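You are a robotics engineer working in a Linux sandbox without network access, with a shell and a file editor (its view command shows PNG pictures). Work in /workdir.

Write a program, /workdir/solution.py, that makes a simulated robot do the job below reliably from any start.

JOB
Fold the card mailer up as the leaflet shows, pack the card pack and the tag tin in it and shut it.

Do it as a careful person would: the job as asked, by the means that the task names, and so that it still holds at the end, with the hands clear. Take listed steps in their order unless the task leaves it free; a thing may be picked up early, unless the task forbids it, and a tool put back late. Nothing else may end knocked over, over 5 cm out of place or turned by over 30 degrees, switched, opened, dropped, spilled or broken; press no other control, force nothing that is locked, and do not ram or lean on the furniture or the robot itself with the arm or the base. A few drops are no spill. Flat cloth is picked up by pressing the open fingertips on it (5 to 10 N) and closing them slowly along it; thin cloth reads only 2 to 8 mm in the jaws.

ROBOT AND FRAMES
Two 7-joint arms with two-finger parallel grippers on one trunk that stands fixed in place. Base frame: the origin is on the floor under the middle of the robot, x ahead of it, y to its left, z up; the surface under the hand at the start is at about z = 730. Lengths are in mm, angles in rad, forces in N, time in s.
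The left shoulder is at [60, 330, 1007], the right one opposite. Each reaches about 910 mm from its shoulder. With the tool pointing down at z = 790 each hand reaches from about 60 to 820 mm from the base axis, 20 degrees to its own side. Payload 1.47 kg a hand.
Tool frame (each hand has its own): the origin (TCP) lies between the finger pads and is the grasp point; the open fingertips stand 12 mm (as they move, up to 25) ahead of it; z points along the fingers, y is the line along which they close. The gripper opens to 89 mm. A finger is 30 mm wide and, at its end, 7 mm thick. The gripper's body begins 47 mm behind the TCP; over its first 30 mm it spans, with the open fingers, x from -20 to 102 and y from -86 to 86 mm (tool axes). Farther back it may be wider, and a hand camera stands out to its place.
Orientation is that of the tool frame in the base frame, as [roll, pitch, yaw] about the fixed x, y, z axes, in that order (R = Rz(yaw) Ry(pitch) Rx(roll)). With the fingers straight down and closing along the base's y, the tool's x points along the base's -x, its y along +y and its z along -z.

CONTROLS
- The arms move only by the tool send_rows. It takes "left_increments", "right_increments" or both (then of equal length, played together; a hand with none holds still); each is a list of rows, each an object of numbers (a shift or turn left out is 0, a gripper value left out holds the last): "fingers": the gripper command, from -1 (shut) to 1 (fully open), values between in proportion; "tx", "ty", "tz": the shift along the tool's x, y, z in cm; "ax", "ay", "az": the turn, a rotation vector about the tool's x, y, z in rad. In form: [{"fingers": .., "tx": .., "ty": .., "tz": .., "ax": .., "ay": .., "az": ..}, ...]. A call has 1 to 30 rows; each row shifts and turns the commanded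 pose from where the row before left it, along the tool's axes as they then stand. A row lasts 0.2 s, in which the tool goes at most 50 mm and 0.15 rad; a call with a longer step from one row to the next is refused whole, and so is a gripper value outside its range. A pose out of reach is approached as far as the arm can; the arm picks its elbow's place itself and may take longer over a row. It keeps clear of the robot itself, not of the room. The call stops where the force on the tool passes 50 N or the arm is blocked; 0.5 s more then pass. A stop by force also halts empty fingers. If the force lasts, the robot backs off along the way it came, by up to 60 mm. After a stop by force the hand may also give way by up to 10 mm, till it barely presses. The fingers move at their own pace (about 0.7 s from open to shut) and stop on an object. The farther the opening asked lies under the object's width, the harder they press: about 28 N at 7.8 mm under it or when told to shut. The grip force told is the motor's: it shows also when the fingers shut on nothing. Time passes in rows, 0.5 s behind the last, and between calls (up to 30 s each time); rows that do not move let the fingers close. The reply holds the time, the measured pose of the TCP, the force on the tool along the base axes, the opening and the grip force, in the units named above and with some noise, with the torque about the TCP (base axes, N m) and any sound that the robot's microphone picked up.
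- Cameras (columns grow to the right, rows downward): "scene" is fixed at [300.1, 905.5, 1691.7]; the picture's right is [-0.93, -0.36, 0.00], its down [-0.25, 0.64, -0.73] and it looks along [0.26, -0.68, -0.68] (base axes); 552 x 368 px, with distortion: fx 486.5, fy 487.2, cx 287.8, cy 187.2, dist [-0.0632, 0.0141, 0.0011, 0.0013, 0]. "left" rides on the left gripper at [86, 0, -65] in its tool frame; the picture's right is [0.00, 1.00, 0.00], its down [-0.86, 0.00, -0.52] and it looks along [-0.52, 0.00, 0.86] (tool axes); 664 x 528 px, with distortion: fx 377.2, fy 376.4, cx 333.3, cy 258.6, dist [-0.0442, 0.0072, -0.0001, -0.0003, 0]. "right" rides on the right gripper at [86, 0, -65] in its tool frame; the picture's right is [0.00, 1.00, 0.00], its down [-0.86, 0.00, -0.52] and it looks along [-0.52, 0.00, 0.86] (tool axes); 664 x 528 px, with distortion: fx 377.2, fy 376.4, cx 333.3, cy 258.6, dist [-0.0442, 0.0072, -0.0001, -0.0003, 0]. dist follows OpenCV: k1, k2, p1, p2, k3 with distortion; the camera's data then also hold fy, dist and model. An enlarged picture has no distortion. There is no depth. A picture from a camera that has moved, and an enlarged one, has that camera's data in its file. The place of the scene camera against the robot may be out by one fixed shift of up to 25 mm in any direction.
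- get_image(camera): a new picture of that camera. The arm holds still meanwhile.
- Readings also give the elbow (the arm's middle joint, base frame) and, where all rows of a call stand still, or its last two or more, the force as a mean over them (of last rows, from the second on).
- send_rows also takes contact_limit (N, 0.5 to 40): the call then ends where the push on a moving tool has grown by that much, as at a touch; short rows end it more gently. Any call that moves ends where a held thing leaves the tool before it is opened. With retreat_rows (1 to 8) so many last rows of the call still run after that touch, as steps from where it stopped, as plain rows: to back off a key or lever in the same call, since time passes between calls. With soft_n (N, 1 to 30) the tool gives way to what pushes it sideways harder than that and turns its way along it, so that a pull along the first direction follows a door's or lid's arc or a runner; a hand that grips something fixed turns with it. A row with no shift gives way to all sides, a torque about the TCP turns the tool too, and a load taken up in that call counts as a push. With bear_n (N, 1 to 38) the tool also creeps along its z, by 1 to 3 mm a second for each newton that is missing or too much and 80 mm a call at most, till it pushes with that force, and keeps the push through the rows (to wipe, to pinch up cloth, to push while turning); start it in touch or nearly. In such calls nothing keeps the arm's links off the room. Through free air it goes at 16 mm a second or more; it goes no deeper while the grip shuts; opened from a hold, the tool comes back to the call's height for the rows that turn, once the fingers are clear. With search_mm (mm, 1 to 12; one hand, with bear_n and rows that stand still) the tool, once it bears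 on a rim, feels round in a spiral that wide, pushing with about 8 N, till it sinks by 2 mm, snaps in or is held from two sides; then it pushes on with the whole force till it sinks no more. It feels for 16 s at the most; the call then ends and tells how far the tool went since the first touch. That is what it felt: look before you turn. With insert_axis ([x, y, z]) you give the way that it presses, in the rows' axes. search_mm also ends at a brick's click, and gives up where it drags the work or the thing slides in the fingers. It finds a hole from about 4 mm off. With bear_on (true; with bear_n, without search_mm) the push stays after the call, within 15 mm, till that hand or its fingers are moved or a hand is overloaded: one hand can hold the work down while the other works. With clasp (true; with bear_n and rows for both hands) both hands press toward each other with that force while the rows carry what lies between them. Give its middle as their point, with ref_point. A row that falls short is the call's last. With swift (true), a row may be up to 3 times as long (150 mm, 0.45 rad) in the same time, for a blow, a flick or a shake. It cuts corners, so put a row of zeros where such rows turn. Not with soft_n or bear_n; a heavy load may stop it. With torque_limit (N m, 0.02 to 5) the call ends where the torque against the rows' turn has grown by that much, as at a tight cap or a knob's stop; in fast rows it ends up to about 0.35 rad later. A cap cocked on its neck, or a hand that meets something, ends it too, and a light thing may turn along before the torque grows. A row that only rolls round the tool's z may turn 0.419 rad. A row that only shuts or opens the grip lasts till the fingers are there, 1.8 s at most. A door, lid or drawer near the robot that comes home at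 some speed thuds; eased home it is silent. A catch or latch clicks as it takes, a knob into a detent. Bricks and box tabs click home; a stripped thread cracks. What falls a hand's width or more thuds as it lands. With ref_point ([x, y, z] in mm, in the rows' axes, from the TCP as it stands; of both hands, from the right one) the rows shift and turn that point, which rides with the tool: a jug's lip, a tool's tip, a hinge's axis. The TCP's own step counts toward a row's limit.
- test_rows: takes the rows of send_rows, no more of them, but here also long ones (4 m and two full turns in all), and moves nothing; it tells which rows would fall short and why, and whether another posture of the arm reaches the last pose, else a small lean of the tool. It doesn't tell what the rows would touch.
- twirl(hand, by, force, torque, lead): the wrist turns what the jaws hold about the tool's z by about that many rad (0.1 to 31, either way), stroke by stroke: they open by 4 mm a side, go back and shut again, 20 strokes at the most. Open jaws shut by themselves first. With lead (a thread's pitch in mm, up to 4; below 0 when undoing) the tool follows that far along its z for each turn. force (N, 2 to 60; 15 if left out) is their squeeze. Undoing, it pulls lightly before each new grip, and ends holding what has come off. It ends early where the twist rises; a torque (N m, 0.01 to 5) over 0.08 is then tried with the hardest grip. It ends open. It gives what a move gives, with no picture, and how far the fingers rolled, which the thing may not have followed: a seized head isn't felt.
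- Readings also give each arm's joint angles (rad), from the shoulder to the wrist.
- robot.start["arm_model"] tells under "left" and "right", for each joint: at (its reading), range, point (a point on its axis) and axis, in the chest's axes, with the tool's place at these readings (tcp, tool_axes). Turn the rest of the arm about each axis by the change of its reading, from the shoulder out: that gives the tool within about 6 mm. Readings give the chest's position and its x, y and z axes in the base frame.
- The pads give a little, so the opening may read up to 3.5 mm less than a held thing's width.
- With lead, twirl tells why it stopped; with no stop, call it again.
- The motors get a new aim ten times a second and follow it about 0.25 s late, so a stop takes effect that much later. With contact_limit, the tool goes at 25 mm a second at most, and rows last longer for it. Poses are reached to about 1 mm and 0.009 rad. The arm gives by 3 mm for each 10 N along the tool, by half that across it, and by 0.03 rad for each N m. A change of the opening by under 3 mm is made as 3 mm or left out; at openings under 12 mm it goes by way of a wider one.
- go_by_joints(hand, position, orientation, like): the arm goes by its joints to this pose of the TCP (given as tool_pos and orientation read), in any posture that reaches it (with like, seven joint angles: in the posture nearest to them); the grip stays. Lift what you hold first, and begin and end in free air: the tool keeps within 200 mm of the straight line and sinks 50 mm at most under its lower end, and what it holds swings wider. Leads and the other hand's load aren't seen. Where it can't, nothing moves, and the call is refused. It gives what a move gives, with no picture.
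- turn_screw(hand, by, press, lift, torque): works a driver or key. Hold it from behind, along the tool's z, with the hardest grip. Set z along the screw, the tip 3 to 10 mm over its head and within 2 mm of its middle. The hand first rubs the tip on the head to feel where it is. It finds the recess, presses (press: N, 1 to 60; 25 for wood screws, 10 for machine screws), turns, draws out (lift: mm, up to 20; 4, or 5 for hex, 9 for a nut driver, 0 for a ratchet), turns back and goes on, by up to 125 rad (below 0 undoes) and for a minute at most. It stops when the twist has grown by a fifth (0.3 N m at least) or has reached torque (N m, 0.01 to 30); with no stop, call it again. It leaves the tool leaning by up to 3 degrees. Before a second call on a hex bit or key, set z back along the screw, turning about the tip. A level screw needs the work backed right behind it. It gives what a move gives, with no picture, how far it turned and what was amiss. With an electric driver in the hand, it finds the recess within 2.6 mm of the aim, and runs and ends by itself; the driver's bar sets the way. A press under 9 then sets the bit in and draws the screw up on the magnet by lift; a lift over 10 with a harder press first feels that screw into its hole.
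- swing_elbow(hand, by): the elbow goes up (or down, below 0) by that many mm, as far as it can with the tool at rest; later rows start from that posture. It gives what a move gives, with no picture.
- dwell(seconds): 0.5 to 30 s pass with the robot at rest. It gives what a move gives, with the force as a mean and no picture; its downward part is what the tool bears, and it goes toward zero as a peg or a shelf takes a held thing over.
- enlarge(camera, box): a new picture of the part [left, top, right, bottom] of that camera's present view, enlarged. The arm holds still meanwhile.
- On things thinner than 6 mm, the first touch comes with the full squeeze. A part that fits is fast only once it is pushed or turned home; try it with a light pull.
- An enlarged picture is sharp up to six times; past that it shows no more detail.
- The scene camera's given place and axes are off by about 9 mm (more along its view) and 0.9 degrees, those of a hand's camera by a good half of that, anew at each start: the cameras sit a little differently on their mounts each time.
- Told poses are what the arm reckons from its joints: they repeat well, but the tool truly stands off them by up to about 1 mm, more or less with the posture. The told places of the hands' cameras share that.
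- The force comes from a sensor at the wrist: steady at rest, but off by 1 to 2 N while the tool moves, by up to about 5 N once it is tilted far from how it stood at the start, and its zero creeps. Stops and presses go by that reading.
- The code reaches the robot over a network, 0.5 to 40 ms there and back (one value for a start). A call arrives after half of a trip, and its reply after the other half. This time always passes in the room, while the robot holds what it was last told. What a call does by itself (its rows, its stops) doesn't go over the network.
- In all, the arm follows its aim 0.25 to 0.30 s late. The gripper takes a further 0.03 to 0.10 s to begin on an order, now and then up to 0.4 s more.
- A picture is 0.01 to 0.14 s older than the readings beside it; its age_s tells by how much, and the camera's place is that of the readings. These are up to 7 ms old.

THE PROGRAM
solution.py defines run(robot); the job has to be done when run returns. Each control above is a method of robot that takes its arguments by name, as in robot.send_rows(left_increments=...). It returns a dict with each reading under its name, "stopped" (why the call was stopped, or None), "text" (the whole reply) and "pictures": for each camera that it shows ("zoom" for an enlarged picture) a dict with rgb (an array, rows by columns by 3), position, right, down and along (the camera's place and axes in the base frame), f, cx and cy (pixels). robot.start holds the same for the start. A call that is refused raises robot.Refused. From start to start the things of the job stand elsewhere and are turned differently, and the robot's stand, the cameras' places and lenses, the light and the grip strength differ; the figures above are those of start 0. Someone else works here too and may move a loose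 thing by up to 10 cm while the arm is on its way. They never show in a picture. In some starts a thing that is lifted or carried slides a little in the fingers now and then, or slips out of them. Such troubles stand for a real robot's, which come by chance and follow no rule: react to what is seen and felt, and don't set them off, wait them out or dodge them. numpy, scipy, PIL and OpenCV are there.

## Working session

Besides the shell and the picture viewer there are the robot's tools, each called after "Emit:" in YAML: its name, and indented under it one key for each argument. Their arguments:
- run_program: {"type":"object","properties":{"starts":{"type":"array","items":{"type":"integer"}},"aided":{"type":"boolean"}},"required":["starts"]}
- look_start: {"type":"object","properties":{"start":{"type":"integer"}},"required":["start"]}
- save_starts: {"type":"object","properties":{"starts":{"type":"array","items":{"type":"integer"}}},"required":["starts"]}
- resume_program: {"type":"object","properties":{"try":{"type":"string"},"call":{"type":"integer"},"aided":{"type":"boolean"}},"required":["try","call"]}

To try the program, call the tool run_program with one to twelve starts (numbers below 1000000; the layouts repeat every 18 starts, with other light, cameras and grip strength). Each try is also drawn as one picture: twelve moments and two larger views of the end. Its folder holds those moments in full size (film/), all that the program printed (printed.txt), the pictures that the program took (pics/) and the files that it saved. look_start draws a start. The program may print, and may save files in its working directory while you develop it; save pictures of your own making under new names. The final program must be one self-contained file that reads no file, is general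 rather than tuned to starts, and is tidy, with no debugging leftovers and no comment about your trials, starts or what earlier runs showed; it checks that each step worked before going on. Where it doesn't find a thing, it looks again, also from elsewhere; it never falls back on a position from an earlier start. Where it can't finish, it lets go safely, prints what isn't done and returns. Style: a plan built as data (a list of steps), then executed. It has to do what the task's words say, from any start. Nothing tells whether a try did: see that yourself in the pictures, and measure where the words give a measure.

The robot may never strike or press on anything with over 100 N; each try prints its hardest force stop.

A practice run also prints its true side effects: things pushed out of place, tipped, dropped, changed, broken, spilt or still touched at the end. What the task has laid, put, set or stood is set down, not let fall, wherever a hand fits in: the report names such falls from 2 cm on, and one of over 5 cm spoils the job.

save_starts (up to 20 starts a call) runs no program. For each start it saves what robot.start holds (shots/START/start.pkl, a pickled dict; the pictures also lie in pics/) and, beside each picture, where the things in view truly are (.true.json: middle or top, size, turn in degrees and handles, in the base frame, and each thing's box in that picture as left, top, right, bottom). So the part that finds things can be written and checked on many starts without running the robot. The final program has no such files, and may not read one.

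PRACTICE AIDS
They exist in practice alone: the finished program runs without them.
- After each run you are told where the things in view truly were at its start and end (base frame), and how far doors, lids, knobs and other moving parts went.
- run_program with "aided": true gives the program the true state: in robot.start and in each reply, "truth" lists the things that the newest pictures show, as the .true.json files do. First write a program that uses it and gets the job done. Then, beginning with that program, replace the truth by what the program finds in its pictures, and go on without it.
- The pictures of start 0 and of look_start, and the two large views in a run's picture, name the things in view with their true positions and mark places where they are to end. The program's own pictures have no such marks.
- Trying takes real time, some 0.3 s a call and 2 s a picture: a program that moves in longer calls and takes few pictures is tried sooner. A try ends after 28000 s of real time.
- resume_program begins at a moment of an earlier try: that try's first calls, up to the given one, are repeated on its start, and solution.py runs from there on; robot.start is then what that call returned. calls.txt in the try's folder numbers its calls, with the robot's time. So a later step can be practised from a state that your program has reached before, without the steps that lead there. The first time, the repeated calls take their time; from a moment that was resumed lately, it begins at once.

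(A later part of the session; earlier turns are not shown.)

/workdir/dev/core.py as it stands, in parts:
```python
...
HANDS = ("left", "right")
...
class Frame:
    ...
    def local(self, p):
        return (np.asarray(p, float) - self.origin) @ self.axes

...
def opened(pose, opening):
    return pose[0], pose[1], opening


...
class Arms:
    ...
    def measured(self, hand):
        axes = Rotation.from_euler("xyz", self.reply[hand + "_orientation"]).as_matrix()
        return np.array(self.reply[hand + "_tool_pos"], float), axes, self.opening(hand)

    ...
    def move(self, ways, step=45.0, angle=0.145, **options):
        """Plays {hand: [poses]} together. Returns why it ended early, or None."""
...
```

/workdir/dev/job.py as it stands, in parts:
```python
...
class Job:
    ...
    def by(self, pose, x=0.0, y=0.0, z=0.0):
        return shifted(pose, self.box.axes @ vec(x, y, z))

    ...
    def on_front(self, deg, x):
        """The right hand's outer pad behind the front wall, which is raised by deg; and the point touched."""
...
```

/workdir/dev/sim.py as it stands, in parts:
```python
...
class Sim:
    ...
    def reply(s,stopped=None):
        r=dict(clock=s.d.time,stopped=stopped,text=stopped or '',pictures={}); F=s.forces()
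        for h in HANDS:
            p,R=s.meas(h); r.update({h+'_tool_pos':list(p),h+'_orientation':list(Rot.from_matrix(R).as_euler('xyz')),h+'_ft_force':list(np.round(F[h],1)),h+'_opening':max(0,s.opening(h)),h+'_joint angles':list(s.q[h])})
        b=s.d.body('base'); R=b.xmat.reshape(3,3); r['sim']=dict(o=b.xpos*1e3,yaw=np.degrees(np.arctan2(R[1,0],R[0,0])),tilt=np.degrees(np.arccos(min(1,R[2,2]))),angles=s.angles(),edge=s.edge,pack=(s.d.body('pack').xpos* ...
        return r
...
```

Emit:
run_program:
  starts: [0,1,2,4,5,6,8,10]
  aided: true

```text
start 0: the program ran to its end; ended at 803 s after 473 calls; force stops 0; side effects: none; picture: runs/041_start0/film.png
truly, at the start (base frame, mm): card mailer middle [582.0, 71.0, 731.0], turned -57.0 degrees; card pack middle [573.0, 360.0, 739.0], turned 0.0 degrees; card mailer inside top [585.0, 73.0, 733.0], turned -57.0 degrees; tag tin middle [617.0, -325.0, 739.0], turned -72.0 degrees; card mailer left front ear middle [435.0, 127.0, 731.0], turned to -0.0 degrees (shut 90.0, open 0.0); card mailer left wall top middle [488.0, 213.0, 731.0], turned to 0.0 degrees (shut 90.0, open 0.0); card mailer left inner wall middle [469.0, 241.0, 731.0], turned to 0.0 degrees (shut 90.0, open 0.0); card mailer left outer wall middle [507.0, 184.0, 731.0], turned to 0.0 degrees (shut 90.0, open 0.0); card mailer left back ear middle [588.0, 228.0, 731.0], turned to 0.0 degrees (shut 90.0, open 0.0); card mailer right front ear middle [575.0, -86.0, 731.0], turned to -0.0 degrees (shut 90.0, open 0.0); card mailer front wall middle [504.0, 20.0, 731.0], turned to 0.0 degrees (shut 90.0, open 0.0); card mailer back wall middle [660.0, 122.0, 731.0], turned to -0.0 degrees (shut 90.0, open 0.0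); card mailer right outer wall middle [656.0, -42.0, 731.0], turned to 0.0 degrees (shut 90.0, open 0.0); card mailer right wall top middle [675.0, -71.0, 731.0], turned to 0.0 degrees (shut 90.0, open 0.0); card mailer left lid wing middle [673.0, 269.0, 731.0], turned to 0.0 degrees (shut 90.0, open 0.0); card mailer right inner wall middle [694.0, -99.0, 731.0], turned to 0.0 degrees (shut 90.0, open 0.0)
truly, at the end (base frame, mm): card mailer left wall top middle [480.0, 124.0, 795.0], turned to 82.4 degrees (shut 90.0, open 0.0); card mailer right wall top middle [487.0, -76.0, 795.0], turned to 82.7 degrees (shut 90.0, open 0.0); card mailer left front ear middle [446.0, 123.0, 762.0], turned to 89.5 degrees (shut 90.0, open 0.0); card mailer right front ear middle [453.0, -77.0, 762.0], turned to 89.5 degrees (shut 90.0, open 0.0); card mailer left lid wing middle [481.0, 116.0, 769.0], turned to 90.2 degrees (shut 90.0, open 0.0); card mailer right lid wing middle [487.0, -69.0, 769.0], turned to 89.1 degrees (shut 90.0, open 0.0); card mailer left outer wall middle [480.0, 127.0, 763.0], turned to 89.6 degrees (shut 90.0, open 0.0); card mailer left inner wall middle [480.0, 120.0, 764.0], turned to 96.9 degrees (shut 90.0, open 0.0); card mailer right inner wall middle [487.0, -73.0, 764.0], turned to 96.6 degrees (shut 90.0, open 0.0); card mailer right outer wall middle [487.0, -80.0, 763.0], turned to 89.6 degrees (shut 90.0, open 0.0); card mailer lid middle [484.0, 24.0, 792.0], turned to 91.4 degrees (shut 90.0, open 0.0); card mailer front wall middle [422.0, 22.0, 763.0], turned to 89.4 degrees (shut 90.0, open 0.0); card mailer tuck flap middle [425.0, 22.0, 762.0], turned to 88.2 degrees (shut 90.0, open 0.0); card mailer back wall middle [545.0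, 26.0, 763.0], turned to 90.8 degrees (shut 90.0, open 0.0)
truly, parts that move: card mailer left front ear turns from 90 (shut) to 0 (open) degrees: -0 at the start, -27.9 to 172 on the way, 89.5 at the end; card mailer left wall top turns from 90 (shut) to 0 (open) degrees: 0 at the start, -0.8 to 99.4 on the way, 82.4 at the end; card mailer left inner wall turns from 90 (shut) to 0 (open) degrees: 0 at the start, 0 to 108.9 on the way, 96.9 at the end; card mailer left outer wall turns from 90 (shut) to 0 (open) degrees: 0 at the start, -2.5 to 90.4 on the way, 89.6 at the end; card mailer left back ear turns from 90 (shut) to 0 (open) degrees: 0 at the start, -78.8 to 171.9 on the way, 89.6 at the end; card mailer right front ear turns from 90 (shut) to 0 (open) degrees: -0 at the start, -27.9 to 172 on the way, 89.5 at the end; card mailer front wall turns from 90 (shut) to 0 (open) degrees: 0 at the start, -4.1 to 148.8 on the way, 89.4 at the end; card mailer back wall turns from 90 (shut) to 0 (open) degrees: -0 at the start, -0.7 to 163.2 on the way, 90.8 at the end
The mailer is folded, packed and shut.

start 1: the program ran to its end; ended at 851 s after 488 calls; force stops 0; side effects: none; picture: runs/041_start1/film.png
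truly, at the start (base frame, mm): card mailer middle [551.0, -29.0, 731.0], turned -117.0 degrees; card pack middle [575.0, 329.0, 739.0], turned -158.0 degrees; card mailer inside top [554.0, -30.0, 733.0], turned -117.0 degrees; tag tin middle [618.0, -317.0, 739.0], turned -65.0 degrees; card mailer right inner wall middle [459.0, -211.0, 731.0], turned to 0.0 degrees (shut 90.0, open 0.0); card mailer right wall top middle [475.0, -180.0, 731.0], turned to 0.0 degrees (shut 90.0, open 0.0); card mailer right outer wall middle [490.0, -149.0, 731.0], turned to 0.0 degrees (shut 90.0, open 0.0); card mailer right front ear middle [412.0, -101.0, 731.0], turned to -0.0 degrees (shut 90.0, open 0.0); card mailer left front ear middle [526.0, 126.0, 731.0], turned to -0.0 degrees (shut 90.0, open 0.0); card mailer right back ear middle [576.0, -184.0, 731.0], turned to 0.0 degrees (shut 90.0, open 0.0); card mailer front wall middle [468.0, 13.0, 731.0], turned to 0.0 degrees (shut 90.0, open 0.0); card mailer left outer wall middle [611.0, 92.0, 731.0], turned to 0.0 degrees (shut 90.0, open 0.0); card mailer left wall top middle [627.0, 123.0, 731.0], turned to 0.0 degrees (shut 90.0, open 0.0); card mailer left inner wall middle [642.0, 154.0, 731.0], turned to 0.0 degrees (shut 90.0, open 0.0); card mailer back wall middle [634.0, -70.0, 731.0], turned to -0.0 degrees (shut 90.0, open 0.0); card mailer right lid wing middle [665.0, -215.0, 731.0], turned to 0.0 degrees (shut 90.0, open 0.0)
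truly, at the end (base frame, mm): card mailer left wall top middle [480.0, 126.0, 795.0], turned to 82.7 degrees (shut 90.0, open 0.0); card mailer right wall top middle [486.0, -74.0, 795.0], turned to 82.3 degrees (shut 90.0, open 0.0); card mailer right front ear middle [451.0, -75.0, 762.0], turned to 89.5 degrees (shut 90.0, open 0.0); card mailer left front ear middle [446.0, 125.0, 762.0], turned to 89.5 degrees (shut 90.0, open 0.0); card mailer left lid wing middle [481.0, 117.0, 769.0], turned to 91.4 degrees (shut 90.0, open 0.0); card mailer right lid wing middle [486.0, -66.0, 769.0], turned to 89.1 degrees (shut 90.0, open 0.0); card mailer left outer wall middle [480.0, 130.0, 763.0], turned to 89.6 degrees (shut 90.0, open 0.0); card mailer left inner wall middle [480.0, 122.0, 764.0], turned to 96.6 degrees (shut 90.0, open 0.0); card mailer right inner wall middle [486.0, -70.0, 764.0], turned to 97.0 degrees (shut 90.0, open 0.0); card mailer right outer wall middle [486.0, -77.0, 763.0], turned to 89.6 degrees (shut 90.0, open 0.0); card mailer lid middle [483.0, 26.0, 792.0], turned to 91.1 degrees (shut 90.0, open 0.0); card mailer front wall middle [421.0, 24.0, 763.0], turned to 89.2 degrees (shut 90.0, open 0.0); card mailer tuck flap middle [424.0, 24.0, 762.0], turned to 88.5 degrees (shut 90.0, open 0.0); card mailer back wall middle [544.0, 28.0, 763.0], turned to 91.1 degrees (shut 90.0, open 0.0)
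truly, parts that move: card mailer right inner wall turns from 90 (shut) to 0 (open) degrees: 0 at the start, -0.1 to 109.5 on the way, 97 at the end; card mailer right wall top turns from 90 (shut) to 0 (open) degrees: 0 at the start, -0.8 to 99.2 on the way, 82.3 at the end; card mailer right outer wall turns from 90 (shut) to 0 (open) degrees: 0 at the start, 0 to 90.4 on the way, 89.6 at the end; card mailer right front ear turns from 90 (shut) to 0 (open) degrees: -0 at the start, -33 to 172 on the way, 89.5 at the end; card mailer left front ear turns from 90 (shut) to 0 (open) degrees: -0 at the start, -33 to 172 on the way, 89.5 at the end; card mailer right back ear turns from 90 (shut) to 0 (open) degrees: 0 at the start, -78.8 to 172 on the way, 89.6 at the end; card mailer front wall turns from 90 (shut) to 0 (open) degrees: 0 at the start, -4.4 to 150.6 on the way, 89.2 at the end; card mailer left outer wall turns from 90 (shut) to 0 (open) degrees: 0 at the start, -1.9 to 90.4 on the way, 89.6 at the end
pack the card pack: the card pack slipped from the fingers
The mailer is folded, packed and shut.

start 2: the program ran to its end; ended at 843 s after 506 calls; force stops 0; side effects: none; picture: runs/041_start2/film.png
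truly, at the start (base frame, mm): card mailer middle [453.0, 27.0, 731.0], turned -59.0 degrees; card pack middle [524.0, 372.0, 739.0], turned -141.0 degrees; card mailer inside top [456.0, 30.0, 733.0], turned -59.0 degrees; tag tin middle [546.0, -242.0, 739.0], turned -80.0 degrees; card mailer right front ear middle [439.0, -129.0, 731.0], turned to -0.0 degrees (shut 90.0, open 0.0); card mailer right outer wall middle [522.0, -89.0, 731.0], turned to 0.0 degrees (shut 90.0, open 0.0); card mailer right wall top middle [539.0, -119.0, 731.0], turned to 0.0 degrees (shut 90.0, open 0.0); card mailer right inner wall middle [557.0, -148.0, 731.0], turned to 0.0 degrees (shut 90.0, open 0.0); card mailer front wall middle [373.0, -20.0, 731.0], turned to 0.0 degrees (shut 90.0, open 0.0); card mailer left back ear middle [467.0, 184.0, 731.0], turned to 0.0 degrees (shut 90.0, open 0.0); card mailer left wall top middle [366.0, 174.0, 731.0], turned to 0.0 degrees (shut 90.0, open 0.0); card mailer left outer wall middle [384.0, 144.0, 731.0], turned to 0.0 degrees (shut 90.0, open 0.0); card mailer left inner wall middle [349.0, 203.0, 731.0], turned to 0.0 degrees (shut 90.0, open 0.0); card mailer right back ear middle [597.0, -35.0, 731.0], turned to 0.0 degrees (shut 90.0, open 0.0); card mailer left lid wing middle [553.0, 221.0, 731.0], turned to 0.0 degrees (shut 90.0, open 0.0); card mailer left front ear middle [309.0, 90.0, 731.0], turned to -0.0 degrees (shut 90.0, open 0.0)
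truly, at the end (base frame, mm): card mailer right wall top middle [432.0, -70.0, 795.0], turned to 82.7 degrees (shut 90.0, open 0.0); card mailer left wall top middle [436.0, 131.0, 795.0], turned to 81.9 degrees (shut 90.0, open 0.0); card mailer right front ear middle [397.0, -69.0, 762.0], turned to 89.5 degrees (shut 90.0, open 0.0); card mailer left front ear middle [401.0, 131.0, 762.0], turned to 89.5 degrees (shut 90.0, open 0.0); card mailer right lid wing middle [432.0, -62.0, 769.0], turned to 89.1 degrees (shut 90.0, open 0.0); card mailer left lid wing middle [436.0, 121.0, 769.0], turned to 92.3 degrees (shut 90.0, open 0.0); card mailer right outer wall middle [431.0, -73.0, 763.0], turned to 89.6 degrees (shut 90.0, open 0.0); card mailer right inner wall middle [432.0, -66.0, 764.0], turned to 96.6 degrees (shut 90.0, open 0.0); card mailer left inner wall middle [436.0, 127.0, 764.0], turned to 97.4 degrees (shut 90.0, open 0.0); card mailer left outer wall middle [436.0, 134.0, 763.0], turned to 89.6 degrees (shut 90.0, open 0.0); card mailer lid middle [434.0, 30.0, 792.0], turned to 91.0 degrees (shut 90.0, open 0.0); card mailer front wall middle [372.0, 32.0, 763.0], turned to 89.2 degrees (shut 90.0, open 0.0); card mailer tuck flap middle [375.0, 32.0, 762.0], turned to 88.6 degrees (shut 90.0, open 0.0); card mailer back wall middle [494.0, 29.0, 763.0], turned to 91.2 degrees (shut 90.0, open 0.0)
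truly, parts that move: card mailer right front ear turns from 90 (shut) to 0 (open) degrees: -0 at the start, -28 to 172 on the way, 89.5 at the end; card mailer right outer wall turns from 90 (shut) to 0 (open) degrees: 0 at the start, -0.1 to 90.3 on the way, 89.6 at the end; card mailer right wall top turns from 90 (shut) to 0 (open) degrees: 0 at the start, -0.8 to 98.2 on the way, 82.7 at the end; card mailer right inner wall turns from 90 (shut) to 0 (open) degrees: 0 at the start, -0.1 to 108.9 on the way, 96.6 at the end; card mailer front wall turns from 90 (shut) to 0 (open) degrees: 0 at the start, -4 to 148.6 on the way, 89.2 at the end; card mailer left back ear turns from 90 (shut) to 0 (open) degrees: 0 at the start, -78.3 to 172 on the way, 89.6 at the end; card mailer left wall top turns from 90 (shut) to 0 (open) degrees: 0 at the start, -0.8 to 99.4 on the way, 81.9 at the end; card mailer left outer wall turns from 90 (shut) to 0 (open) degrees: 0 at the start, -2.5 to 90.4 on the way, 89.6 at the end
The mailer is folded, packed and shut.

start 4: the program ran to its end; ended at 793 s after 466 calls; force stops 0; side effects: none; picture: runs/041_start4/film.png
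truly, at the start (base frame, mm): card mailer middle [463.0, 53.0, 731.0], turned -93.0 degrees; card pack middle [545.0, 360.0, 739.0], turned -151.0 degrees; card mailer inside top [467.0, 52.0, 733.0], turned -93.0 degrees; tag tin middle [565.0, -277.0, 739.0], turned -70.0 degrees; card mailer right wall top middle [453.0, -117.0, 731.0], turned to 0.0 degrees (shut 90.0, open 0.0); card mailer right outer wall middle [455.0, -82.0, 731.0], turned to 0.0 degrees (shut 90.0, open 0.0); card mailer right inner wall middle [451.0, -151.0, 731.0], turned to 0.0 degrees (shut 90.0, open 0.0); card mailer right front ear middle [364.0, -69.0, 731.0], turned to -0.0 degrees (shut 90.0, open 0.0); card mailer right back ear middle [547.0, -80.0, 731.0], turned to 0.0 degrees (shut 90.0, open 0.0); card mailer left wall top middle [473.0, 222.0, 731.0], turned to 0.0 degrees (shut 90.0, open 0.0); card mailer left inner wall middle [475.0, 256.0, 731.0], turned to 0.0 degrees (shut 90.0, open 0.0); card mailer left outer wall middle [471.0, 187.0, 731.0], turned to 0.0 degrees (shut 90.0, open 0.0); card mailer left front ear middle [379.0, 185.0, 731.0], turned to -0.0 degrees (shut 90.0, open 0.0); card mailer front wall middle [370.0, 58.0, 731.0], turned to 0.0 degrees (shut 90.0, open 0.0); card mailer left back ear middle [562.0, 175.0, 731.0], turned to 0.0 degrees (shut 90.0, open 0.0); card mailer back wall middle [556.0, 47.0, 731.0], turned to -0.0 degrees (shut 90.0, open 0.0)
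truly, at the end (base frame, mm): card mailer right wall top middle [422.0, -79.0, 795.0], turned to 83.0 degrees (shut 90.0, open 0.0); card mailer left wall top middle [425.0, 121.0, 795.0], turned to 82.2 degrees (shut 90.0, open 0.0); card mailer right front ear middle [388.0, -79.0, 762.0], turned to 89.5 degrees (shut 90.0, open 0.0); card mailer left front ear middle [390.0, 122.0, 762.0], turned to 89.5 degrees (shut 90.0, open 0.0); card mailer right lid wing middle [423.0, -71.0, 769.0], turned to 89.1 degrees (shut 90.0, open 0.0); card mailer left lid wing middle [425.0, 113.0, 769.0], turned to 89.3 degrees (shut 90.0, open 0.0); card mailer right outer wall middle [422.0, -82.0, 763.0], turned to 89.6 degrees (shut 90.0, open 0.0); card mailer right inner wall middle [422.0, -75.0, 764.0], turned to 96.3 degrees (shut 90.0, open 0.0); card mailer left outer wall middle [425.0, 125.0, 763.0], turned to 89.6 degrees (shut 90.0, open 0.0); card mailer left inner wall middle [425.0, 118.0, 764.0], turned to 97.1 degrees (shut 90.0, open 0.0); card mailer lid middle [424.0, 21.0, 792.0], turned to 91.0 degrees (shut 90.0, open 0.0); card mailer front wall middle [362.0, 22.0, 763.0], turned to 89.2 degrees (shut 90.0, open 0.0); card mailer tuck flap middle [365.0, 22.0, 762.0], turned to 88.6 degrees (shut 90.0, open 0.0); card mailer back wall middle [484.0, 20.0, 763.0], turned to 91.2 degrees (shut 90.0, open 0.0)
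truly, parts that move: card mailer right wall top turns from 90 (shut) to 0 (open) degrees: 0 at the start, -0.8 to 98.5 on the way, 83 at the end; card mailer right outer wall turns from 90 (shut) to 0 (open) degrees: 0 at the start, -0.1 to 90.4 on the way, 89.6 at the end; card mailer right inner wall turns from 90 (shut) to 0 (open) degrees: 0 at the start, 0 to 108.9 on the way, 96.3 at the end; card mailer right front ear turns from 90 (shut) to 0 (open) degrees: -0 at the start, -27.1 to 172 on the way, 89.5 at the end; card mailer right back ear turns from 90 (shut) to 0 (open) degrees: 0 at the start, -78.8 to 170.7 on the way, 89.6 at the end; card mailer left wall top turns from 90 (shut) to 0 (open) degrees: 0 at the start, -0.8 to 99.5 on the way, 82.2 at the end; card mailer left inner wall turns from 90 (shut) to 0 (open) degrees: 0 at the start, 0 to 108.9 on the way, 97.1 at the end; card mailer left outer wall turns from 90 (shut) to 0 (open) degrees: 0 at the start, -0.4 to 90.4 on the way, 89.6 at the end
The mailer is folded, packed and shut.

start 5: the program ran to its end; ended at 819 s after 479 calls; force stops 1, the hardest at 50 N; side effects: none; picture: runs/041_start5/film.png
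truly, at the start (base frame, mm): card mailer middle [555.0, -3.0, 731.0], turned -101.0 degrees; card pack middle [596.0, 290.0, 739.0], turned 56.0 degrees; card mailer inside top [559.0, -4.0, 733.0], turned -101.0 degrees; tag tin middle [632.0, -329.0, 739.0], turned -86.0 degrees; card mailer right inner wall middle [516.0, -204.0, 731.0], turned to 0.0 degrees (shut 90.0, open 0.0); card mailer right wall top middle [523.0, -170.0, 731.0], turned to 0.0 degrees (shut 90.0, open 0.0); leaf frame middle [710.0, 708.0, 736.0], turned -90.0 degrees; large silicone mat middle [710.0, 710.0, 731.0], turned -90.0 degrees; card mailer right back ear middle [621.0, -146.0, 731.0], turned to 0.0 degrees (shut 90.0, open 0.0); card mailer right outer wall middle [529.0, -136.0, 731.0], turned to 0.0 degrees (shut 90.0, open 0.0); leaf pane middle [594.0, 542.0, 739.0], turned -94.0 degrees; card mailer right lid wing middle [715.0, -152.0, 731.0], turned to 0.0 degrees (shut 90.0, open 0.0); card mailer right front ear middle [441.0, -111.0, 731.0], turned to -0.0 degrees (shut 90.0, open 0.0); leaf pane middle [695.0, 524.0, 739.0], turned 38.0 degrees; leaf pane middle [596.0, 458.0, 739.0], turned 0.0 degrees; card mailer back wall middle [647.0, -21.0, 731.0], turned to -0.0 degrees (shut 90.0, open 0.0)
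truly, at the end (base frame, mm): card mailer left wall top middle [495.0, 117.0, 794.0], turned to 93.1 degrees (shut 90.0, open 0.0); card mailer right wall top middle [497.0, -83.0, 795.0], turned to 82.4 degrees (shut 90.0, open 0.0); card mailer left front ear middle [460.0, 117.0, 762.0], turned to 89.5 degrees (shut 90.0, open 0.0); card mailer right front ear middle [463.0, -84.0, 762.0], turned to 89.5 degrees (shut 90.0, open 0.0); card mailer left lid wing middle [495.0, 109.0, 769.0], turned to 89.0 degrees (shut 90.0, open 0.0); card mailer right lid wing middle [497.0, -74.0, 769.0], turned to 92.3 degrees (shut 90.0, open 0.0); card mailer left outer wall middle [495.0, 120.0, 763.0], turned to 89.6 degrees (shut 90.0, open 0.0); card mailer right outer wall middle [497.0, -87.0, 763.0], turned to 89.6 degrees (shut 90.0, open 0.0); card mailer right inner wall middle [497.0, -80.0, 764.0], turned to 96.9 degrees (shut 90.0, open 0.0); card mailer left inner wall middle [495.0, 113.0, 763.0], turned to 86.2 degrees (shut 90.0, open 0.0); card mailer lid middle [496.0, 17.0, 792.0], turned to 91.0 degrees (shut 90.0, open 0.0); card mailer front wall middle [434.0, 16.0, 763.0], turned to 89.2 degrees (shut 90.0, open 0.0); card mailer tuck flap middle [437.0, 16.0, 762.0], turned to 88.6 degrees (shut 90.0, open 0.0); card mailer back wall middle [557.0, 18.0, 763.0], turned to 91.2 degrees (shut 90.0, open 0.0)
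truly, parts that move: card mailer right inner wall turns from 90 (shut) to 0 (open) degrees: 0 at the start, -0.1 to 109.8 on the way, 96.9 at the end; card mailer right wall top turns from 90 (shut) to 0 (open) degrees: 0 at the start, -0.8 to 99.3 on the way, 82.4 at the end; card mailer right back ear turns from 90 (shut) to 0 (open) degrees: 0 at the start, -77.4 to 172 on the way, 89.5 at the end; card mailer right outer wall turns from 90 (shut) to 0 (open) degrees: 0 at the start, 0 to 90.4 on the way, 89.6 at the end; card mailer right lid wing turns from 90 (shut) to 0 (open) degrees: 0 at the start, -13 to 172 on the way, 92.3 at the end; card mailer right front ear turns from 90 (shut) to 0 (open) degrees: -0 at the start, -20.5 to 172 on the way, 89.5 at the end; card mailer back wall turns from 90 (shut) to 0 (open) degrees: -0 at the start, -1 to 162.7 on the way, 91.2 at the end; card mailer front wall turns from 90 (shut) to 0 (open) degrees: 0 at the start, -4.6 to 145.9 on the way, 89.2 at the end
lift the front wall: the right hand was stopped (stopped in row 3 (left hand): the force on the tool passed its limit at 50 N (the readings are from after the stop); the commanded pose is now the measured one)
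The mailer is folded, packed and shut.

start 6: the program ran to its end; ended at 806 s after 483 calls; force stops 0; side effects: none; picture: runs/041_start6/film.png
truly, at the start (base frame, mm): card mailer middle [398.0, 33.0, 731.0], turned -108.0 degrees; card pack middle [469.0, 413.0, 739.0], turned 10.0 degrees; card mailer inside top [402.0, 32.0, 733.0], turned -108.0 degrees; tag tin middle [519.0, -233.0, 739.0], turned -112.0 degrees; card mailer right outer wall middle [356.0, -95.0, 731.0], turned to 0.0 degrees (shut 90.0, open 0.0); card mailer right wall top middle [345.0, -128.0, 731.0], turned to 0.0 degrees (shut 90.0, open 0.0); card mailer right back ear middle [445.0, -117.0, 731.0], turned to 0.0 degrees (shut 90.0, open 0.0); card mailer right inner wall middle [334.0, -161.0, 731.0], turned to 0.0 degrees (shut 90.0, open 0.0); card mailer left front ear middle [351.0, 183.0, 731.0], turned to -0.0 degrees (shut 90.0, open 0.0); card mailer left inner wall middle [462.0, 227.0, 731.0], turned to 0.0 degrees (shut 90.0, open 0.0); card mailer left wall top middle [451.0, 194.0, 731.0], turned to 0.0 degrees (shut 90.0, open 0.0); card mailer right front ear middle [271.0, -59.0, 731.0], turned to -0.0 degrees (shut 90.0, open 0.0); card mailer left outer wall middle [440.0, 161.0, 731.0], turned to 0.0 degrees (shut 90.0, open 0.0); card mailer back wall middle [486.0, 4.0, 731.0], turned to -0.0 degrees (shut 90.0, open 0.0); card mailer right lid wing middle [538.0, -135.0, 731.0], turned to 0.0 degrees (shut 90.0, open 0.0); card mailer front wall middle [310.0, 62.0, 731.0], turned to 0.0 degrees (shut 90.0, open 0.0)
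truly, at the end (base frame, mm): card mailer left wall top middle [424.0, 138.0, 795.0], turned to 81.7 degrees (shut 90.0, open 0.0); card mailer right wall top middle [431.0, -63.0, 795.0], turned to 82.3 degrees (shut 90.0, open 0.0); card mailer left front ear middle [390.0, 136.0, 762.0], turned to 89.5 degrees (shut 90.0, open 0.0); card mailer right front ear middle [397.0, -64.0, 762.0], turned to 89.5 degrees (shut 90.0, open 0.0); card mailer left lid wing middle [425.0, 130.0, 769.0], turned to 89.1 degrees (shut 90.0, open 0.0); card mailer right lid wing middle [431.0, -55.0, 769.0], turned to 89.1 degrees (shut 90.0, open 0.0); card mailer left outer wall middle [424.0, 141.0, 763.0], turned to 89.6 degrees (shut 90.0, open 0.0); card mailer left inner wall middle [424.0, 134.0, 764.0], turned to 97.6 degrees (shut 90.0, open 0.0); card mailer right inner wall middle [431.0, -59.0, 764.0], turned to 97.0 degrees (shut 90.0, open 0.0); card mailer right outer wall middle [431.0, -66.0, 763.0], turned to 89.6 degrees (shut 90.0, open 0.0); card mailer lid middle [428.0, 38.0, 792.0], turned to 91.0 degrees (shut 90.0, open 0.0); card mailer front wall middle [366.0, 35.0, 763.0], turned to 89.2 degrees (shut 90.0, open 0.0); card mailer tuck flap middle [369.0, 36.0, 762.0], turned to 88.6 degrees (shut 90.0, open 0.0); card mailer back wall middle [488.0, 40.0, 763.0], turned to 91.2 degrees (shut 90.0, open 0.0)
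truly, parts that move: card mailer right outer wall turns from 90 (shut) to 0 (open) degrees: 0 at the start, 0 to 90.3 on the way, 89.6 at the end; card mailer right wall top turns from 90 (shut) to 0 (open) degrees: 0 at the start, -0.8 to 98.7 on the way, 82.3 at the end; card mailer right back ear turns from 90 (shut) to 0 (open) degrees: 0 at the start, -78.8 to 172 on the way, 89.6 at the end; card mailer right inner wall turns from 90 (shut) to 0 (open) degrees: 0 at the start, -0.1 to 108.9 on the way, 97 at the end; card mailer left front ear turns from 90 (shut) to 0 (open) degrees: -0 at the start, -20.8 to 172 on the way, 89.5 at the end; card mailer left inner wall turns from 90 (shut) to 0 (open) degrees: 0 at the start, 0 to 109.7 on the way, 97.6 at the end; card mailer left wall top turns from 90 (shut) to 0 (open) degrees: 0 at the start, -0.8 to 99.5 on the way, 81.7 at the end; card mailer right front ear turns from 90 (shut) to 0 (open) degrees: -0 at the start, -20.8 to 171.6 on the way, 89.5 at the end
pack the tag tin: the tag tin slipped from the fingers
The mailer is folded, packed and shut.

start 8: the program ran to its end; ended at 800 s after 469 calls; force stops 0; side effects: none; picture: runs/041_start8/film.png
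truly, at the start (base frame, mm): card mailer middle [482.0, -89.0, 731.0], turned -60.0 degrees; card pack middle [531.0, 279.0, 739.0], turned -155.0 degrees; card mailer inside top [486.0, -87.0, 733.0], turned -60.0 degrees; tag tin middle [502.0, -366.0, 739.0], turned -100.0 degrees; card mailer left inner wall middle [379.0, 87.0, 731.0], turned to 0.0 degrees (shut 90.0, open 0.0); card mailer left back ear middle [497.0, 67.0, 731.0], turned to 0.0 degrees (shut 90.0, open 0.0); card mailer left wall top middle [397.0, 58.0, 731.0], turned to 0.0 degrees (shut 90.0, open 0.0); card mailer left outer wall middle [414.0, 28.0, 731.0], turned to 0.0 degrees (shut 90.0, open 0.0); card mailer left lid wing middle [584.0, 104.0, 731.0], turned to 0.0 degrees (shut 90.0, open 0.0); card mailer right front ear middle [467.0, -245.0, 731.0], turned to -0.0 degrees (shut 90.0, open 0.0); card mailer front wall middle [402.0, -136.0, 731.0], turned to 0.0 degrees (shut 90.0, open 0.0); card mailer left front ear middle [339.0, -25.0, 731.0], turned to -0.0 degrees (shut 90.0, open 0.0); card mailer right outer wall middle [550.0, -205.0, 731.0], turned to 0.0 degrees (shut 90.0, open 0.0); card mailer back wall middle [563.0, -42.0, 731.0], turned to -0.0 degrees (shut 90.0, open 0.0); card mailer right wall top middle [568.0, -236.0, 731.0], turned to 0.0 degrees (shut 90.0, open 0.0); card mailer right inner wall middle [585.0, -265.0, 731.0], turned to 0.0 degrees (shut 90.0, open 0.0)
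truly, at the end (base frame, mm): card mailer right wall top middle [432.0, -123.0, 795.0], turned to 82.4 degrees (shut 90.0, open 0.0); card mailer left wall top middle [428.0, 77.0, 795.0], turned to 83.3 degrees (shut 90.0, open 0.0); card mailer right front ear middle [397.0, -124.0, 762.0], turned to 89.5 degrees (shut 90.0, open 0.0); card mailer left front ear middle [394.0, 77.0, 762.0], turned to 89.5 degrees (shut 90.0, open 0.0); card mailer right lid wing middle [432.0, -115.0, 769.0], turned to 89.1 degrees (shut 90.0, open 0.0); card mailer right inner wall middle [432.0, -119.0, 764.0], turned to 96.9 degrees (shut 90.0, open 0.0); card mailer left lid wing middle [429.0, 69.0, 769.0], turned to 89.1 degrees (shut 90.0, open 0.0); card mailer right outer wall middle [432.0, -126.0, 763.0], turned to 89.6 degrees (shut 90.0, open 0.0); card mailer left outer wall middle [428.0, 81.0, 763.0], turned to 89.6 degrees (shut 90.0, open 0.0); card mailer left inner wall middle [428.0, 73.0, 764.0], turned to 96.0 degrees (shut 90.0, open 0.0); card mailer lid middle [430.0, -23.0, 792.0], turned to 91.0 degrees (shut 90.0, open 0.0); card mailer front wall middle [368.0, -24.0, 763.0], turned to 89.2 degrees (shut 90.0, open 0.0); card mailer tuck flap middle [371.0, -24.0, 762.0], turned to 88.6 degrees (shut 90.0, open 0.0); card mailer back wall middle [491.0, -22.0, 763.0], turned to 91.2 degrees (shut 90.0, open 0.0)
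truly, parts that move: card mailer left inner wall turns from 90 (shut) to 0 (open) degrees: 0 at the start, 0 to 107.2 on the way, 96 at the end; card mailer left back ear turns from 90 (shut) to 0 (open) degrees: 0 at the start, -78.6 to 171.8 on the way, 89.6 at the end; card mailer left wall top turns from 90 (shut) to 0 (open) degrees: 0 at the start, -0.8 to 98.9 on the way, 83.3 at the end; card mailer left outer wall turns from 90 (shut) to 0 (open) degrees: 0 at the start, -0.6 to 90.4 on the way, 89.6 at the end; card mailer left lid wing turns from 90 (shut) to 0 (open) degrees: 0 at the start, -12.8 to 172 on the way, 89.1 at the end; card mailer right front ear turns from 90 (shut) to 0 (open) degrees: -0 at the start, -21.7 to 172 on the way, 89.5 at the end; card mailer front wall turns from 90 (shut) to 0 (open) degrees: 0 at the start, -4.2 to 146.2 on the way, 89.2 at the end; card mailer left front ear turns from 90 (shut) to 0 (open) degrees: -0 at the start, -21.7 to 172 on the way, 89.5 at the end
The mailer is folded, packed and shut.

start 10: the program ran to its end; ended at 850 s after 513 calls; force stops 0; side effects: none; picture: runs/041_start10/film.png
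truly, at the start (base frame, mm): card mailer middle [539.0, -70.0, 731.0], turned 31.0 degrees; card pack middle [564.0, 295.0, 739.0], turned 13.0 degrees; card mailer inside top [537.0, -66.0, 733.0], turned 31.0 degrees; tag tin middle [530.0, -338.0, 739.0], turned -90.0 degrees; card mailer right lid wing middle [542.0, 149.0, 731.0], turned to 0.0 degrees (shut 90.0, open 0.0); card mailer lid middle [444.0, 88.0, 731.0], turned to 0.0 degrees (shut 90.0, open 0.0); card mailer right back ear middle [601.0, 74.0, 731.0], turned to 0.0 degrees (shut 90.0, open 0.0); card mailer back wall middle [491.0, 10.0, 731.0], turned to -0.0 degrees (shut 90.0, open 0.0); card mailer tuck flap middle [399.0, 164.0, 731.0], turned to -0.0 degrees (shut 90.0, open 0.0); card mailer left outer wall middle [423.0, -139.0, 731.0], turned to 0.0 degrees (shut 90.0, open 0.0); card mailer left wall top middle [393.0, -157.0, 731.0], turned to 0.0 degrees (shut 90.0, open 0.0); card mailer right outer wall middle [655.0, 0.0, 731.0], turned to 0.0 degrees (shut 90.0, open 0.0); card mailer left front ear middle [477.0, -214.0, 731.0], turned to -0.0 degrees (shut 90.0, open 0.0); card mailer left inner wall middle [364.0, -175.0, 731.0], turned to 0.0 degrees (shut 90.0, open 0.0); card mailer left lid wing middle [345.0, 30.0, 731.0], turned to 0.0 degrees (shut 90.0, open 0.0); card mailer right wall top middle [685.0, 18.0, 731.0], turned to 0.0 degrees (shut 90.0, open 0.0)
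truly, at the end (base frame, mm): card mailer left wall top middle [427.0, 109.0, 795.0], turned to 83.2 degrees (shut 90.0, open 0.0); card mailer right wall top middle [435.0, -92.0, 795.0], turned to 82.2 degrees (shut 90.0, open 0.0); card mailer left front ear middle [393.0, 107.0, 762.0], turned to 89.5 degrees (shut 90.0, open 0.0); card mailer right front ear middle [401.0, -93.0, 762.0], turned to 89.5 degrees (shut 90.0, open 0.0); card mailer left lid wing middle [428.0, 101.0, 769.0], turned to 89.1 degrees (shut 90.0, open 0.0); card mailer right lid wing middle [435.0, -84.0, 769.0], turned to 89.1 degrees (shut 90.0, open 0.0); card mailer left outer wall middle [427.0, 112.0, 763.0], turned to 89.6 degrees (shut 90.0, open 0.0); card mailer left inner wall middle [427.0, 105.0, 764.0], turned to 96.1 degrees (shut 90.0, open 0.0); card mailer right inner wall middle [435.0, -88.0, 764.0], turned to 97.1 degrees (shut 90.0, open 0.0); card mailer right outer wall middle [435.0, -95.0, 763.0], turned to 89.6 degrees (shut 90.0, open 0.0); card mailer lid middle [432.0, 8.0, 792.0], turned to 91.0 degrees (shut 90.0, open 0.0); card mailer front wall middle [369.0, 6.0, 763.0], turned to 89.2 degrees (shut 90.0, open 0.0); card mailer tuck flap middle [372.0, 6.0, 762.0], turned to 88.6 degrees (shut 90.0, open 0.0); card mailer back wall middle [492.0, 11.0, 763.0], turned to 91.2 degrees (shut 90.0, open 0.0)
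truly, parts that move: card mailer right lid wing turns from 90 (shut) to 0 (open) degrees: 0 at the start, -12.8 to 167.3 on the way, 89.1 at the end; card mailer lid turns from 90 (shut) to 0 (open) degrees: 0 at the start, -0.6 to 91.1 on the way, 91 at the end; card mailer right back ear turns from 90 (shut) to 0 (open) degrees: 0 at the start, -68.5 to 172 on the way, 89.6 at the end; card mailer back wall turns from 90 (shut) to 0 (open) degrees: -0 at the start, -0.8 to 161.2 on the way, 91.2 at the end; card mailer tuck flap turns from 90 (shut) to 0 (open) degrees: -0 at the start, -0.4 to 116.2 on the way, 88.6 at the end; card mailer left outer wall turns from 90 (shut) to 0 (open) degrees: 0 at the start, -2 to 90.4 on the way, 89.6 at the end; card mailer left wall top turns from 90 (shut) to 0 (open) degrees: 0 at the start, -0.9 to 99.5 on the way, 83.2 at the end; card mailer right outer wall turns from 90 (shut) to 0 (open) degrees: 0 at the start, 0 to 90.3 on the way, 89.6 at the end
The mailer is folded, packed and shut.
```

```bash
cd /workdir; for s in 1 6; do echo == $s; grep -E "pack:|pick_up|draw_back|search" runs/041_start$s/log.txt | sed -E 's/ +/ /g; s/-0([, ])/0\1/g; s/ d=[-0-9,]+//' | grep -E "=\[|held|thud|stopped" | cut -c1-170; done; echo == 5; grep -E "lift_front:.* sr|lwt=" runs/041_start5/log.txt | sed -E 's/ +/ /g; s/-0([, ])/0\1/g' | cut -c1-130; grep LOOK runs/041_start5/log.txt | head -7 | tail -4
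```

```text
== 1
348 pick_up:1164 sl lw53.1 ack=[576,327,739]t0 
349 pack:1191 sl lw53.1 ack=[478,307,757]t0 
350 pack:1192 sl ack=[476,305,739]t0 stopped in row 22 (left hand): the held thing left the tool; the comma 
364 pack:1191 sl lw53.1 ack=[477,304,756]t0 
365 pack:1192 sl lw53.1 ack=[461,218,756]t0 
366 pack:1194 sl lw53.1 ack=[460,53,824]t0 
368 pack:1199 sl lw53.1 ack=[490,53,824]t0 
369 pack:1200 sl lw53.1 ack=[490,54,742]t0 stopped in row 18 (left hand): the force on the tool changed by as muc 
383 pack:1191 sr rw52.0 tin=[488,-253,758]t0 
384 pack:1192 sr rw52.0 tin=[467,-164,758]t0 
385 pack:1194 sr rw52.0 tin=[458,-16,826]t0 
387 pack:1199 sr rw52.0 tin=[481,-22,827]t0 
388 pack:1200 sr rw52.0 tin=[482,-21,742]t0 stopped in row 18 (right hand): the force on the tool changed by as mu 
389 pack:1204 sr ack=[488,52,742]t0 tin=[481,-23,742]t0 
== 6
345 pack:1191 sl lw53.2 ack=[419,321,757]t0 
346 pack:1192 sl lw53.2 ack=[403,230,756]t0 
347 pack:1194 sl lw53.2 ack=[402,67,825]t0 
349 pack:1199 sl lw53.2 ack=[431,68,824]t0 
350 pack:1200 sl lw53.2 ack=[431,69,742]t0 stopped in row 18 (left hand): the force on the tool changed by as muc 
364 pack:1191 sr tin=[480,-234,739]t0 stopped in row 5 (right hand): the held thing left the tool; the comma 
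378 pack:1191 sr rw52.0 tin=[431,-240,757]t0 
379 pack:1192 sr rw52.0 tin=[410,-151,757]t0 
380 pack:1194 sr rw52.0 tin=[403,-2,825]t0 
382 pack:1199 sr rw52.0 tin=[426,-14,825]t0 
383 pack:1200 sr rw52.0 ack=[431,67,742]t0 tin=[426,-13,747]t0 stopped in row 18 (right hand): the force on the tool changed by as mu 
384 pack:1204 sr ack=[430,65,742]t0 tin=[425,-15,742]t0 
== 5
55 lift_front:897 sr d=1,0,0 l-2,-4,31 
58 lift_front:898 sr d=1,0,0 l-2,-4,31 
59 lift_front:899 sr d=1,4,1 bw=53 stopped in row 3 (left hand): the force on the tool passed its limit a 
79 lift_front:897 sr d=1,0,1 l-2,-4,30 
81 lift_front:898 sr d=1,0,1 l-1,-3,30 
82 lift_front:899 sr d=1,0,1 fw=50 l-1,-2,30 
83 lift_front:900 sr d=1,0,1 fw=48 l-1,-3,30 rw2.9 
85 lift_front:903 sr d=0,2,1 bw=51 r-2,0,2 rw3.3 
86 lift_front:904 sr d=0,5,1 fw=33 
321 raise_side:1066 sr d=0,0,0 low=9 liw=4 lwt=5 rw2.9 
323 fold_side:1104 sl d=0,0,0 low=90 liw=16 lwt=100 rw2.9 
325 fold_side:1107 sl d=-2,-1,0 liw=63 lwt=98 lfe=90 l5,0,0 r-4,-1,2 rw2.9 
326 fold_side:1108 sl d=2,0,0 liw=109 lwt=71 l-2,0,4 r0,-1,3 lw9.7 rw3.3 
327 fold_side:1114 sl d=1,0,0 liw=99 lwt=80 r1,-2,4 rw2.9 click 
416 fold_wing:1243 sr d=-3,2,1 t1 liw=97 lwt=82 rlw=166 lw3.3 ack=[504,56,743]t1 tin=[504,-24,743]t1 stopped in row 24 (right hand
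463 shut_lid:1267 sr d=-1,-1,0 l=34 liw=86 lwt=94 llw=89 l-2,-2,31 
LOOK 93 475,7,-89  s0.99 fw=39/33
LOOK 130 473,7,-89  s0.89 bw=96/95
LOOK 161 478,8,-88 d=1,0,0 s0.93 fw=83/84
LOOK 185 478,8,-88 d=1,-1,0 s0.92 rbe=86/88
```

View /workdir/runs/041_start1/film.png

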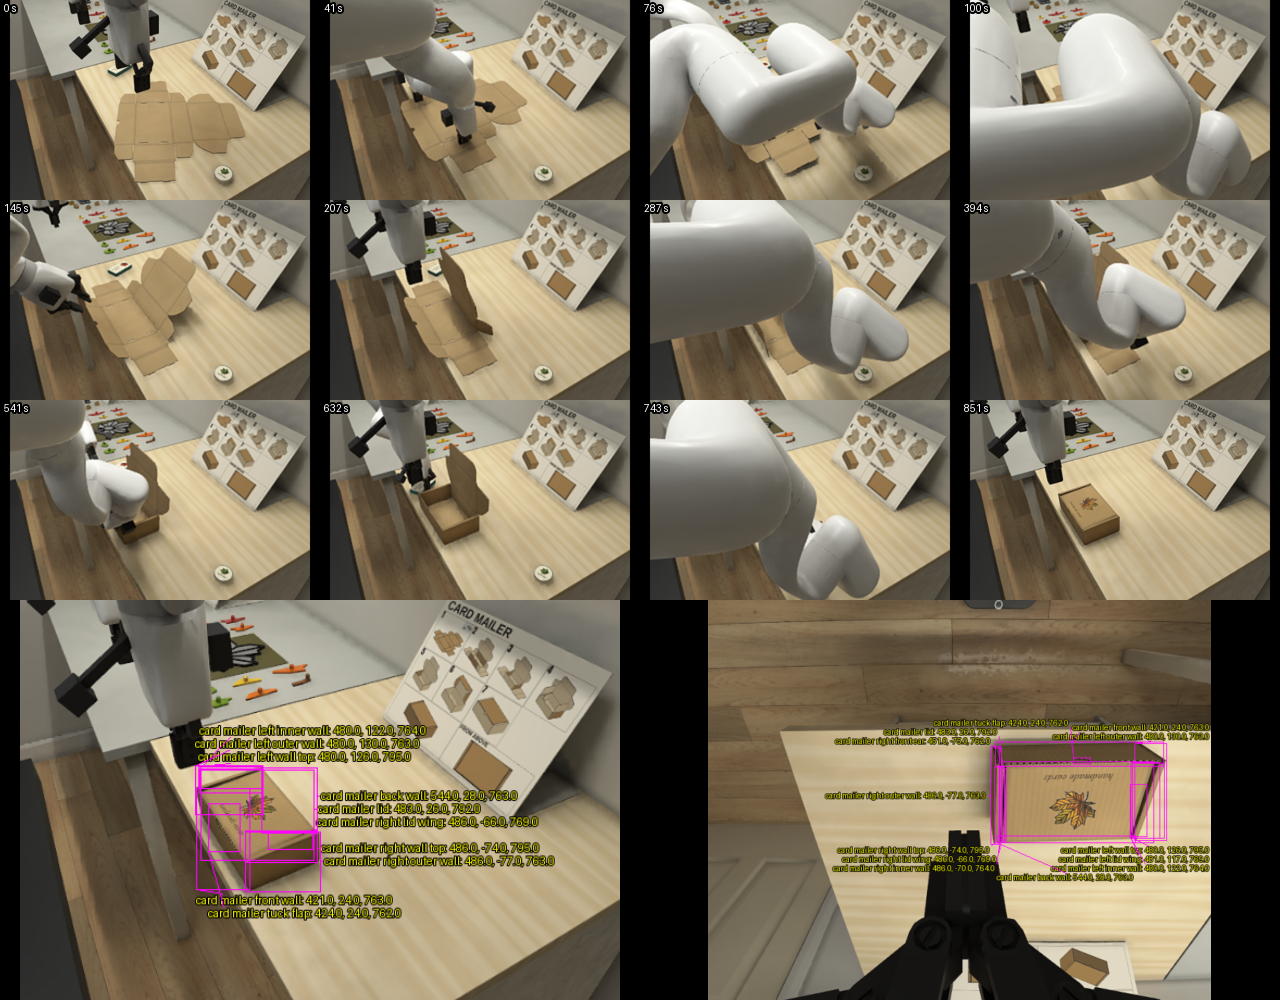

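```bash
cd /workdir; grep LOOK runs/041_start5/log.txt | head -4; dev/lg 041_start5 44 59 | cut -c1-100; n=$(grep LOOK runs/041_start5/log.txt | awk '$2<50{n=$2}END{print n}'); dev/ex 041_start5 $n 58 <<'E'
arms.aim["right"] = opened(self.by(self.on_front(0, 35)[0], 0, -8, 0), 60)
print(arms.reply["right_joint angles"], arms.reply["left_joint angles"], self.edge)
def tell(a): print(a, [np.round(self.box.local(arms.measured(h)[0]), 1).tolist() for h in HANDS], arms.reply["right_joint angles"])
tell(0)
arms.move({"right": [self.on_front(a, 35)[0] for a in (2, 5)]}); tell(5)
arms.move({"right": [self.on_front(a, 35)[0] for a in (8, 11, 14)]}); tell(14)
E
ls runs/041_start6/pics | tail -22 | tr '\n' ' '
```

```text
LOOK 18 483,31,-93 d=0,-1,0 s0.97 
LOOK 45 480,33,-93  s0.98 bw=56/55
LOOK 69 487,32,-93 d=0,-1,1 s0.98 fw=6/1
LOOK 93 475,7,-89  s0.99 fw=39/33
44 see:765 gl d=-2,-3,0 
45 see:765 gr d=-2,-3,0 
LOOK 45 480,33,-93 s0.98 bw=56/55
48 lift_front:896 sl d=1,0,0 l-2,-4,9 
49 lift_front:896 sl d=1,0,0 l-4,-6,18 
50 lift_front:896 sl d=1,0,0 l-4,-7,23 
51 lift_front:896 sl d=1,0,0 l-3,-6,27 
52 lift_front:896 sl d=1,0,0 l-3,-5,28 
53 lift_front:896 sl d=1,0,0 l-2,-3,28 
54 lift_front:896 sl d=1,0,0 l-2,-4,31 
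55 lift_front:897 sr d=1,0,0 l-2,-4,31 
56 lift_front:897 gr d=1,0,0 l-2,-4,31 
57 lift_front:897 gr d=1,0,0 l-2,-5,32 
58 lift_front:898 sr d=1,0,0 l-2,-4,31 
59 lift_front:899 sr d=1,4,1 bw=53 stopped in row 3 (left hand): the force on the tool passed its li
428_right.json 428_right.png 436_left.json 436_left.png 437_right.json 437_right.png 461_left.json 461_left.png 462_right.json 462_right.png 481_left.json 481_left.png 482_right.json 482_right.png 501_left.json 501_left.png 502_right.json 502_right.png 534_left.json 534_left.png 535_right.json 535_right.png 
```

Emit:
resume_program:
  try: "041_start5"
  call: 58
  aided: true

```text
start 5: the program ran to its end; ended at 108 s after 2 calls; force stops 1, the hardest at 50 N; side effects: mailer is still touched; mailer front is still touched; picture: runs/042_start5/film.png
truly, at the start (base frame, mm): card mailer middle [555.0, -3.0, 731.0], turned -101.0 degrees; card pack middle [596.0, 290.0, 739.0], turned 56.0 degrees; card mailer inside top [559.0, -4.0, 733.0], turned -101.0 degrees; tag tin middle [632.0, -329.0, 739.0], turned -86.0 degrees; card mailer right inner wall middle [516.0, -204.0, 731.0], turned to 0.0 degrees (shut 90.0, open 0.0); card mailer right wall top middle [523.0, -170.0, 731.0], turned to 0.0 degrees (shut 90.0, open 0.0); leaf frame middle [710.0, 708.0, 736.0], turned -90.0 degrees; large silicone mat middle [710.0, 710.0, 731.0], turned -90.0 degrees; card mailer right back ear middle [621.0, -146.0, 731.0], turned to 0.0 degrees (shut 90.0, open 0.0); card mailer right outer wall middle [529.0, -136.0, 731.0], turned to 0.0 degrees (shut 90.0, open 0.0); leaf pane middle [594.0, 542.0, 739.0], turned -94.0 degrees; card mailer right lid wing middle [715.0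, -152.0, 731.0], turned to 0.0 degrees (shut 90.0, open 0.0); card mailer right front ear middle [441.0, -111.0, 731.0], turned to -0.0 degrees (shut 90.0, open 0.0); leaf pane middle [695.0, 524.0, 739.0], turned 38.0 degrees; leaf pane middle [596.0, 458.0, 739.0], turned 0.0 degrees; card mailer back wall middle [647.0, -21.0, 731.0], turned to -0.0 degrees (shut 90.0, open 0.0)
truly, at the end (base frame, mm): card mailer middle [485.0, 32.0, 733.0], turned -92.0 degrees; card pack middle [584.0, 307.0, 739.0], turned 34.0 degrees; card mailer inside top [489.0, 31.0, 735.0], turned -92.0 degrees; tag tin middle [632.0, -329.0, 739.0], turned -86.0 degrees; card mailer front wall middle [392.0, 35.0, 739.0], turned to 4.3 degrees (shut 90.0, open 0.0); card mailer back wall middle [566.0, 29.0, 756.0], turned to 52.9 degrees (shut 90.0, open 0.0); card mailer right front ear middle [389.0, -93.0, 739.0], turned to 0.0 degrees (shut 90.0, open 0.0); card mailer left outer wall middle [489.0, 166.0, 734.0], turned to 0.2 degrees (shut 90.0, open 0.0); card mailer left back ear middle [569.0, 156.0, 755.0], turned to 0.1 degrees (shut 90.0, open 0.0); card mailer lid middle [623.0, 27.0, 827.0], turned to 0.0 degrees (shut 90.0, open 0.0); card mailer right outer wall middle [480.0, -103.0, 734.0], turned to 0.0 degrees (shut 90.0, open 0.0); card mailer right back ear middle [561.0, -98.0, 755.0], turned to 0.0 degrees (shut 90.0, open 0.0); card mailer left front ear middle [397.0, 162.0, 739.0], turned to 1.2 degrees (shut 90.0, open 0.0); card mailer left wall top middle [490.0, 201.0, 734.0], turned to 0.9 degrees (shut 90.0, open 0.0); card mailer left lid wing middle [628.0, 142.0, 828.0], turned to 0.0 degrees (shut 90.0, open 0.0); card mailer right wall top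 middle [479.0, -138.0, 734.0], turned to 0.6 degrees (shut 90.0, open 0.0)
truly, parts that move: card mailer right inner wall turns from 90 (shut) to 0 (open) degrees: 0 at the start, 0 to 0 on the way, -0 at the end; card mailer right wall top turns from 90 (shut) to 0 (open) degrees: 0 at the start, 0 to 0.6 on the way, 0.6 at the end; card mailer right back ear turns from 90 (shut) to 0 (open) degrees: 0 at the start, 0 to 0 on the way, 0 at the end; card mailer right outer wall turns from 90 (shut) to 0 (open) degrees: 0 at the start, 0 to 0 on the way, 0 at the end; card mailer right lid wing turns from 90 (shut) to 0 (open) degrees: 0 at the start, 0 to 6.4 on the way, 5.1 at the end; card mailer right front ear turns from 90 (shut) to 0 (open) degrees: -0 at the start, -0 to -0 on the way, 0 at the end; card mailer back wall turns from 90 (shut) to 0 (open) degrees: -0 at the start, -1 to 82.4 on the way, 52.9 at the end; card mailer front wall turns from 90 (shut) to 0 (open) degrees: 0 at the start, -4.6 to 4.3 on the way, 4.3 at the end
[0.906, 0.335, 0.037, 2.395, -1.503, 0.517, 0.81] [0.55, 0.534, 0.021, 1.953, 0.058, 0.73, -1.096] 400.3328823043501
0 [[-9.9, 14.6, 26.9], [35.1, -110.0, 20.9]] [0.906, 0.335, 0.037, 2.395, -1.503, 0.517, 0.81]
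5 [[-9.9, 14.6, 27.5], [35.1, -104.3, 23.3]] [0.902, 0.333, 0.031, 2.391, -1.518, 0.518, 0.817]
14 [[-9.5, 15.7, 29.2], [35.3, -111.8, 33.6]] [0.942, 0.3, 0.047, 2.419, -1.553, 0.595, 0.883]
```

```bash
cd /workdir; sed -E 's/ +/ /g; s/-0([, ])/0\1/g' runs/042_start5/log.txt | cut -c1-160
```

```text
59 body:1414 sr d=1,3,1 fw=2 bw=54 ack=[584,307,739]t0 tin=[632,-329,739]t0 stopped in row 2 (left hand): the force on the tool passed its limit a 
60 body:1415 sr d=1,5,1 t2 fw=4 l-1,0,4 
```

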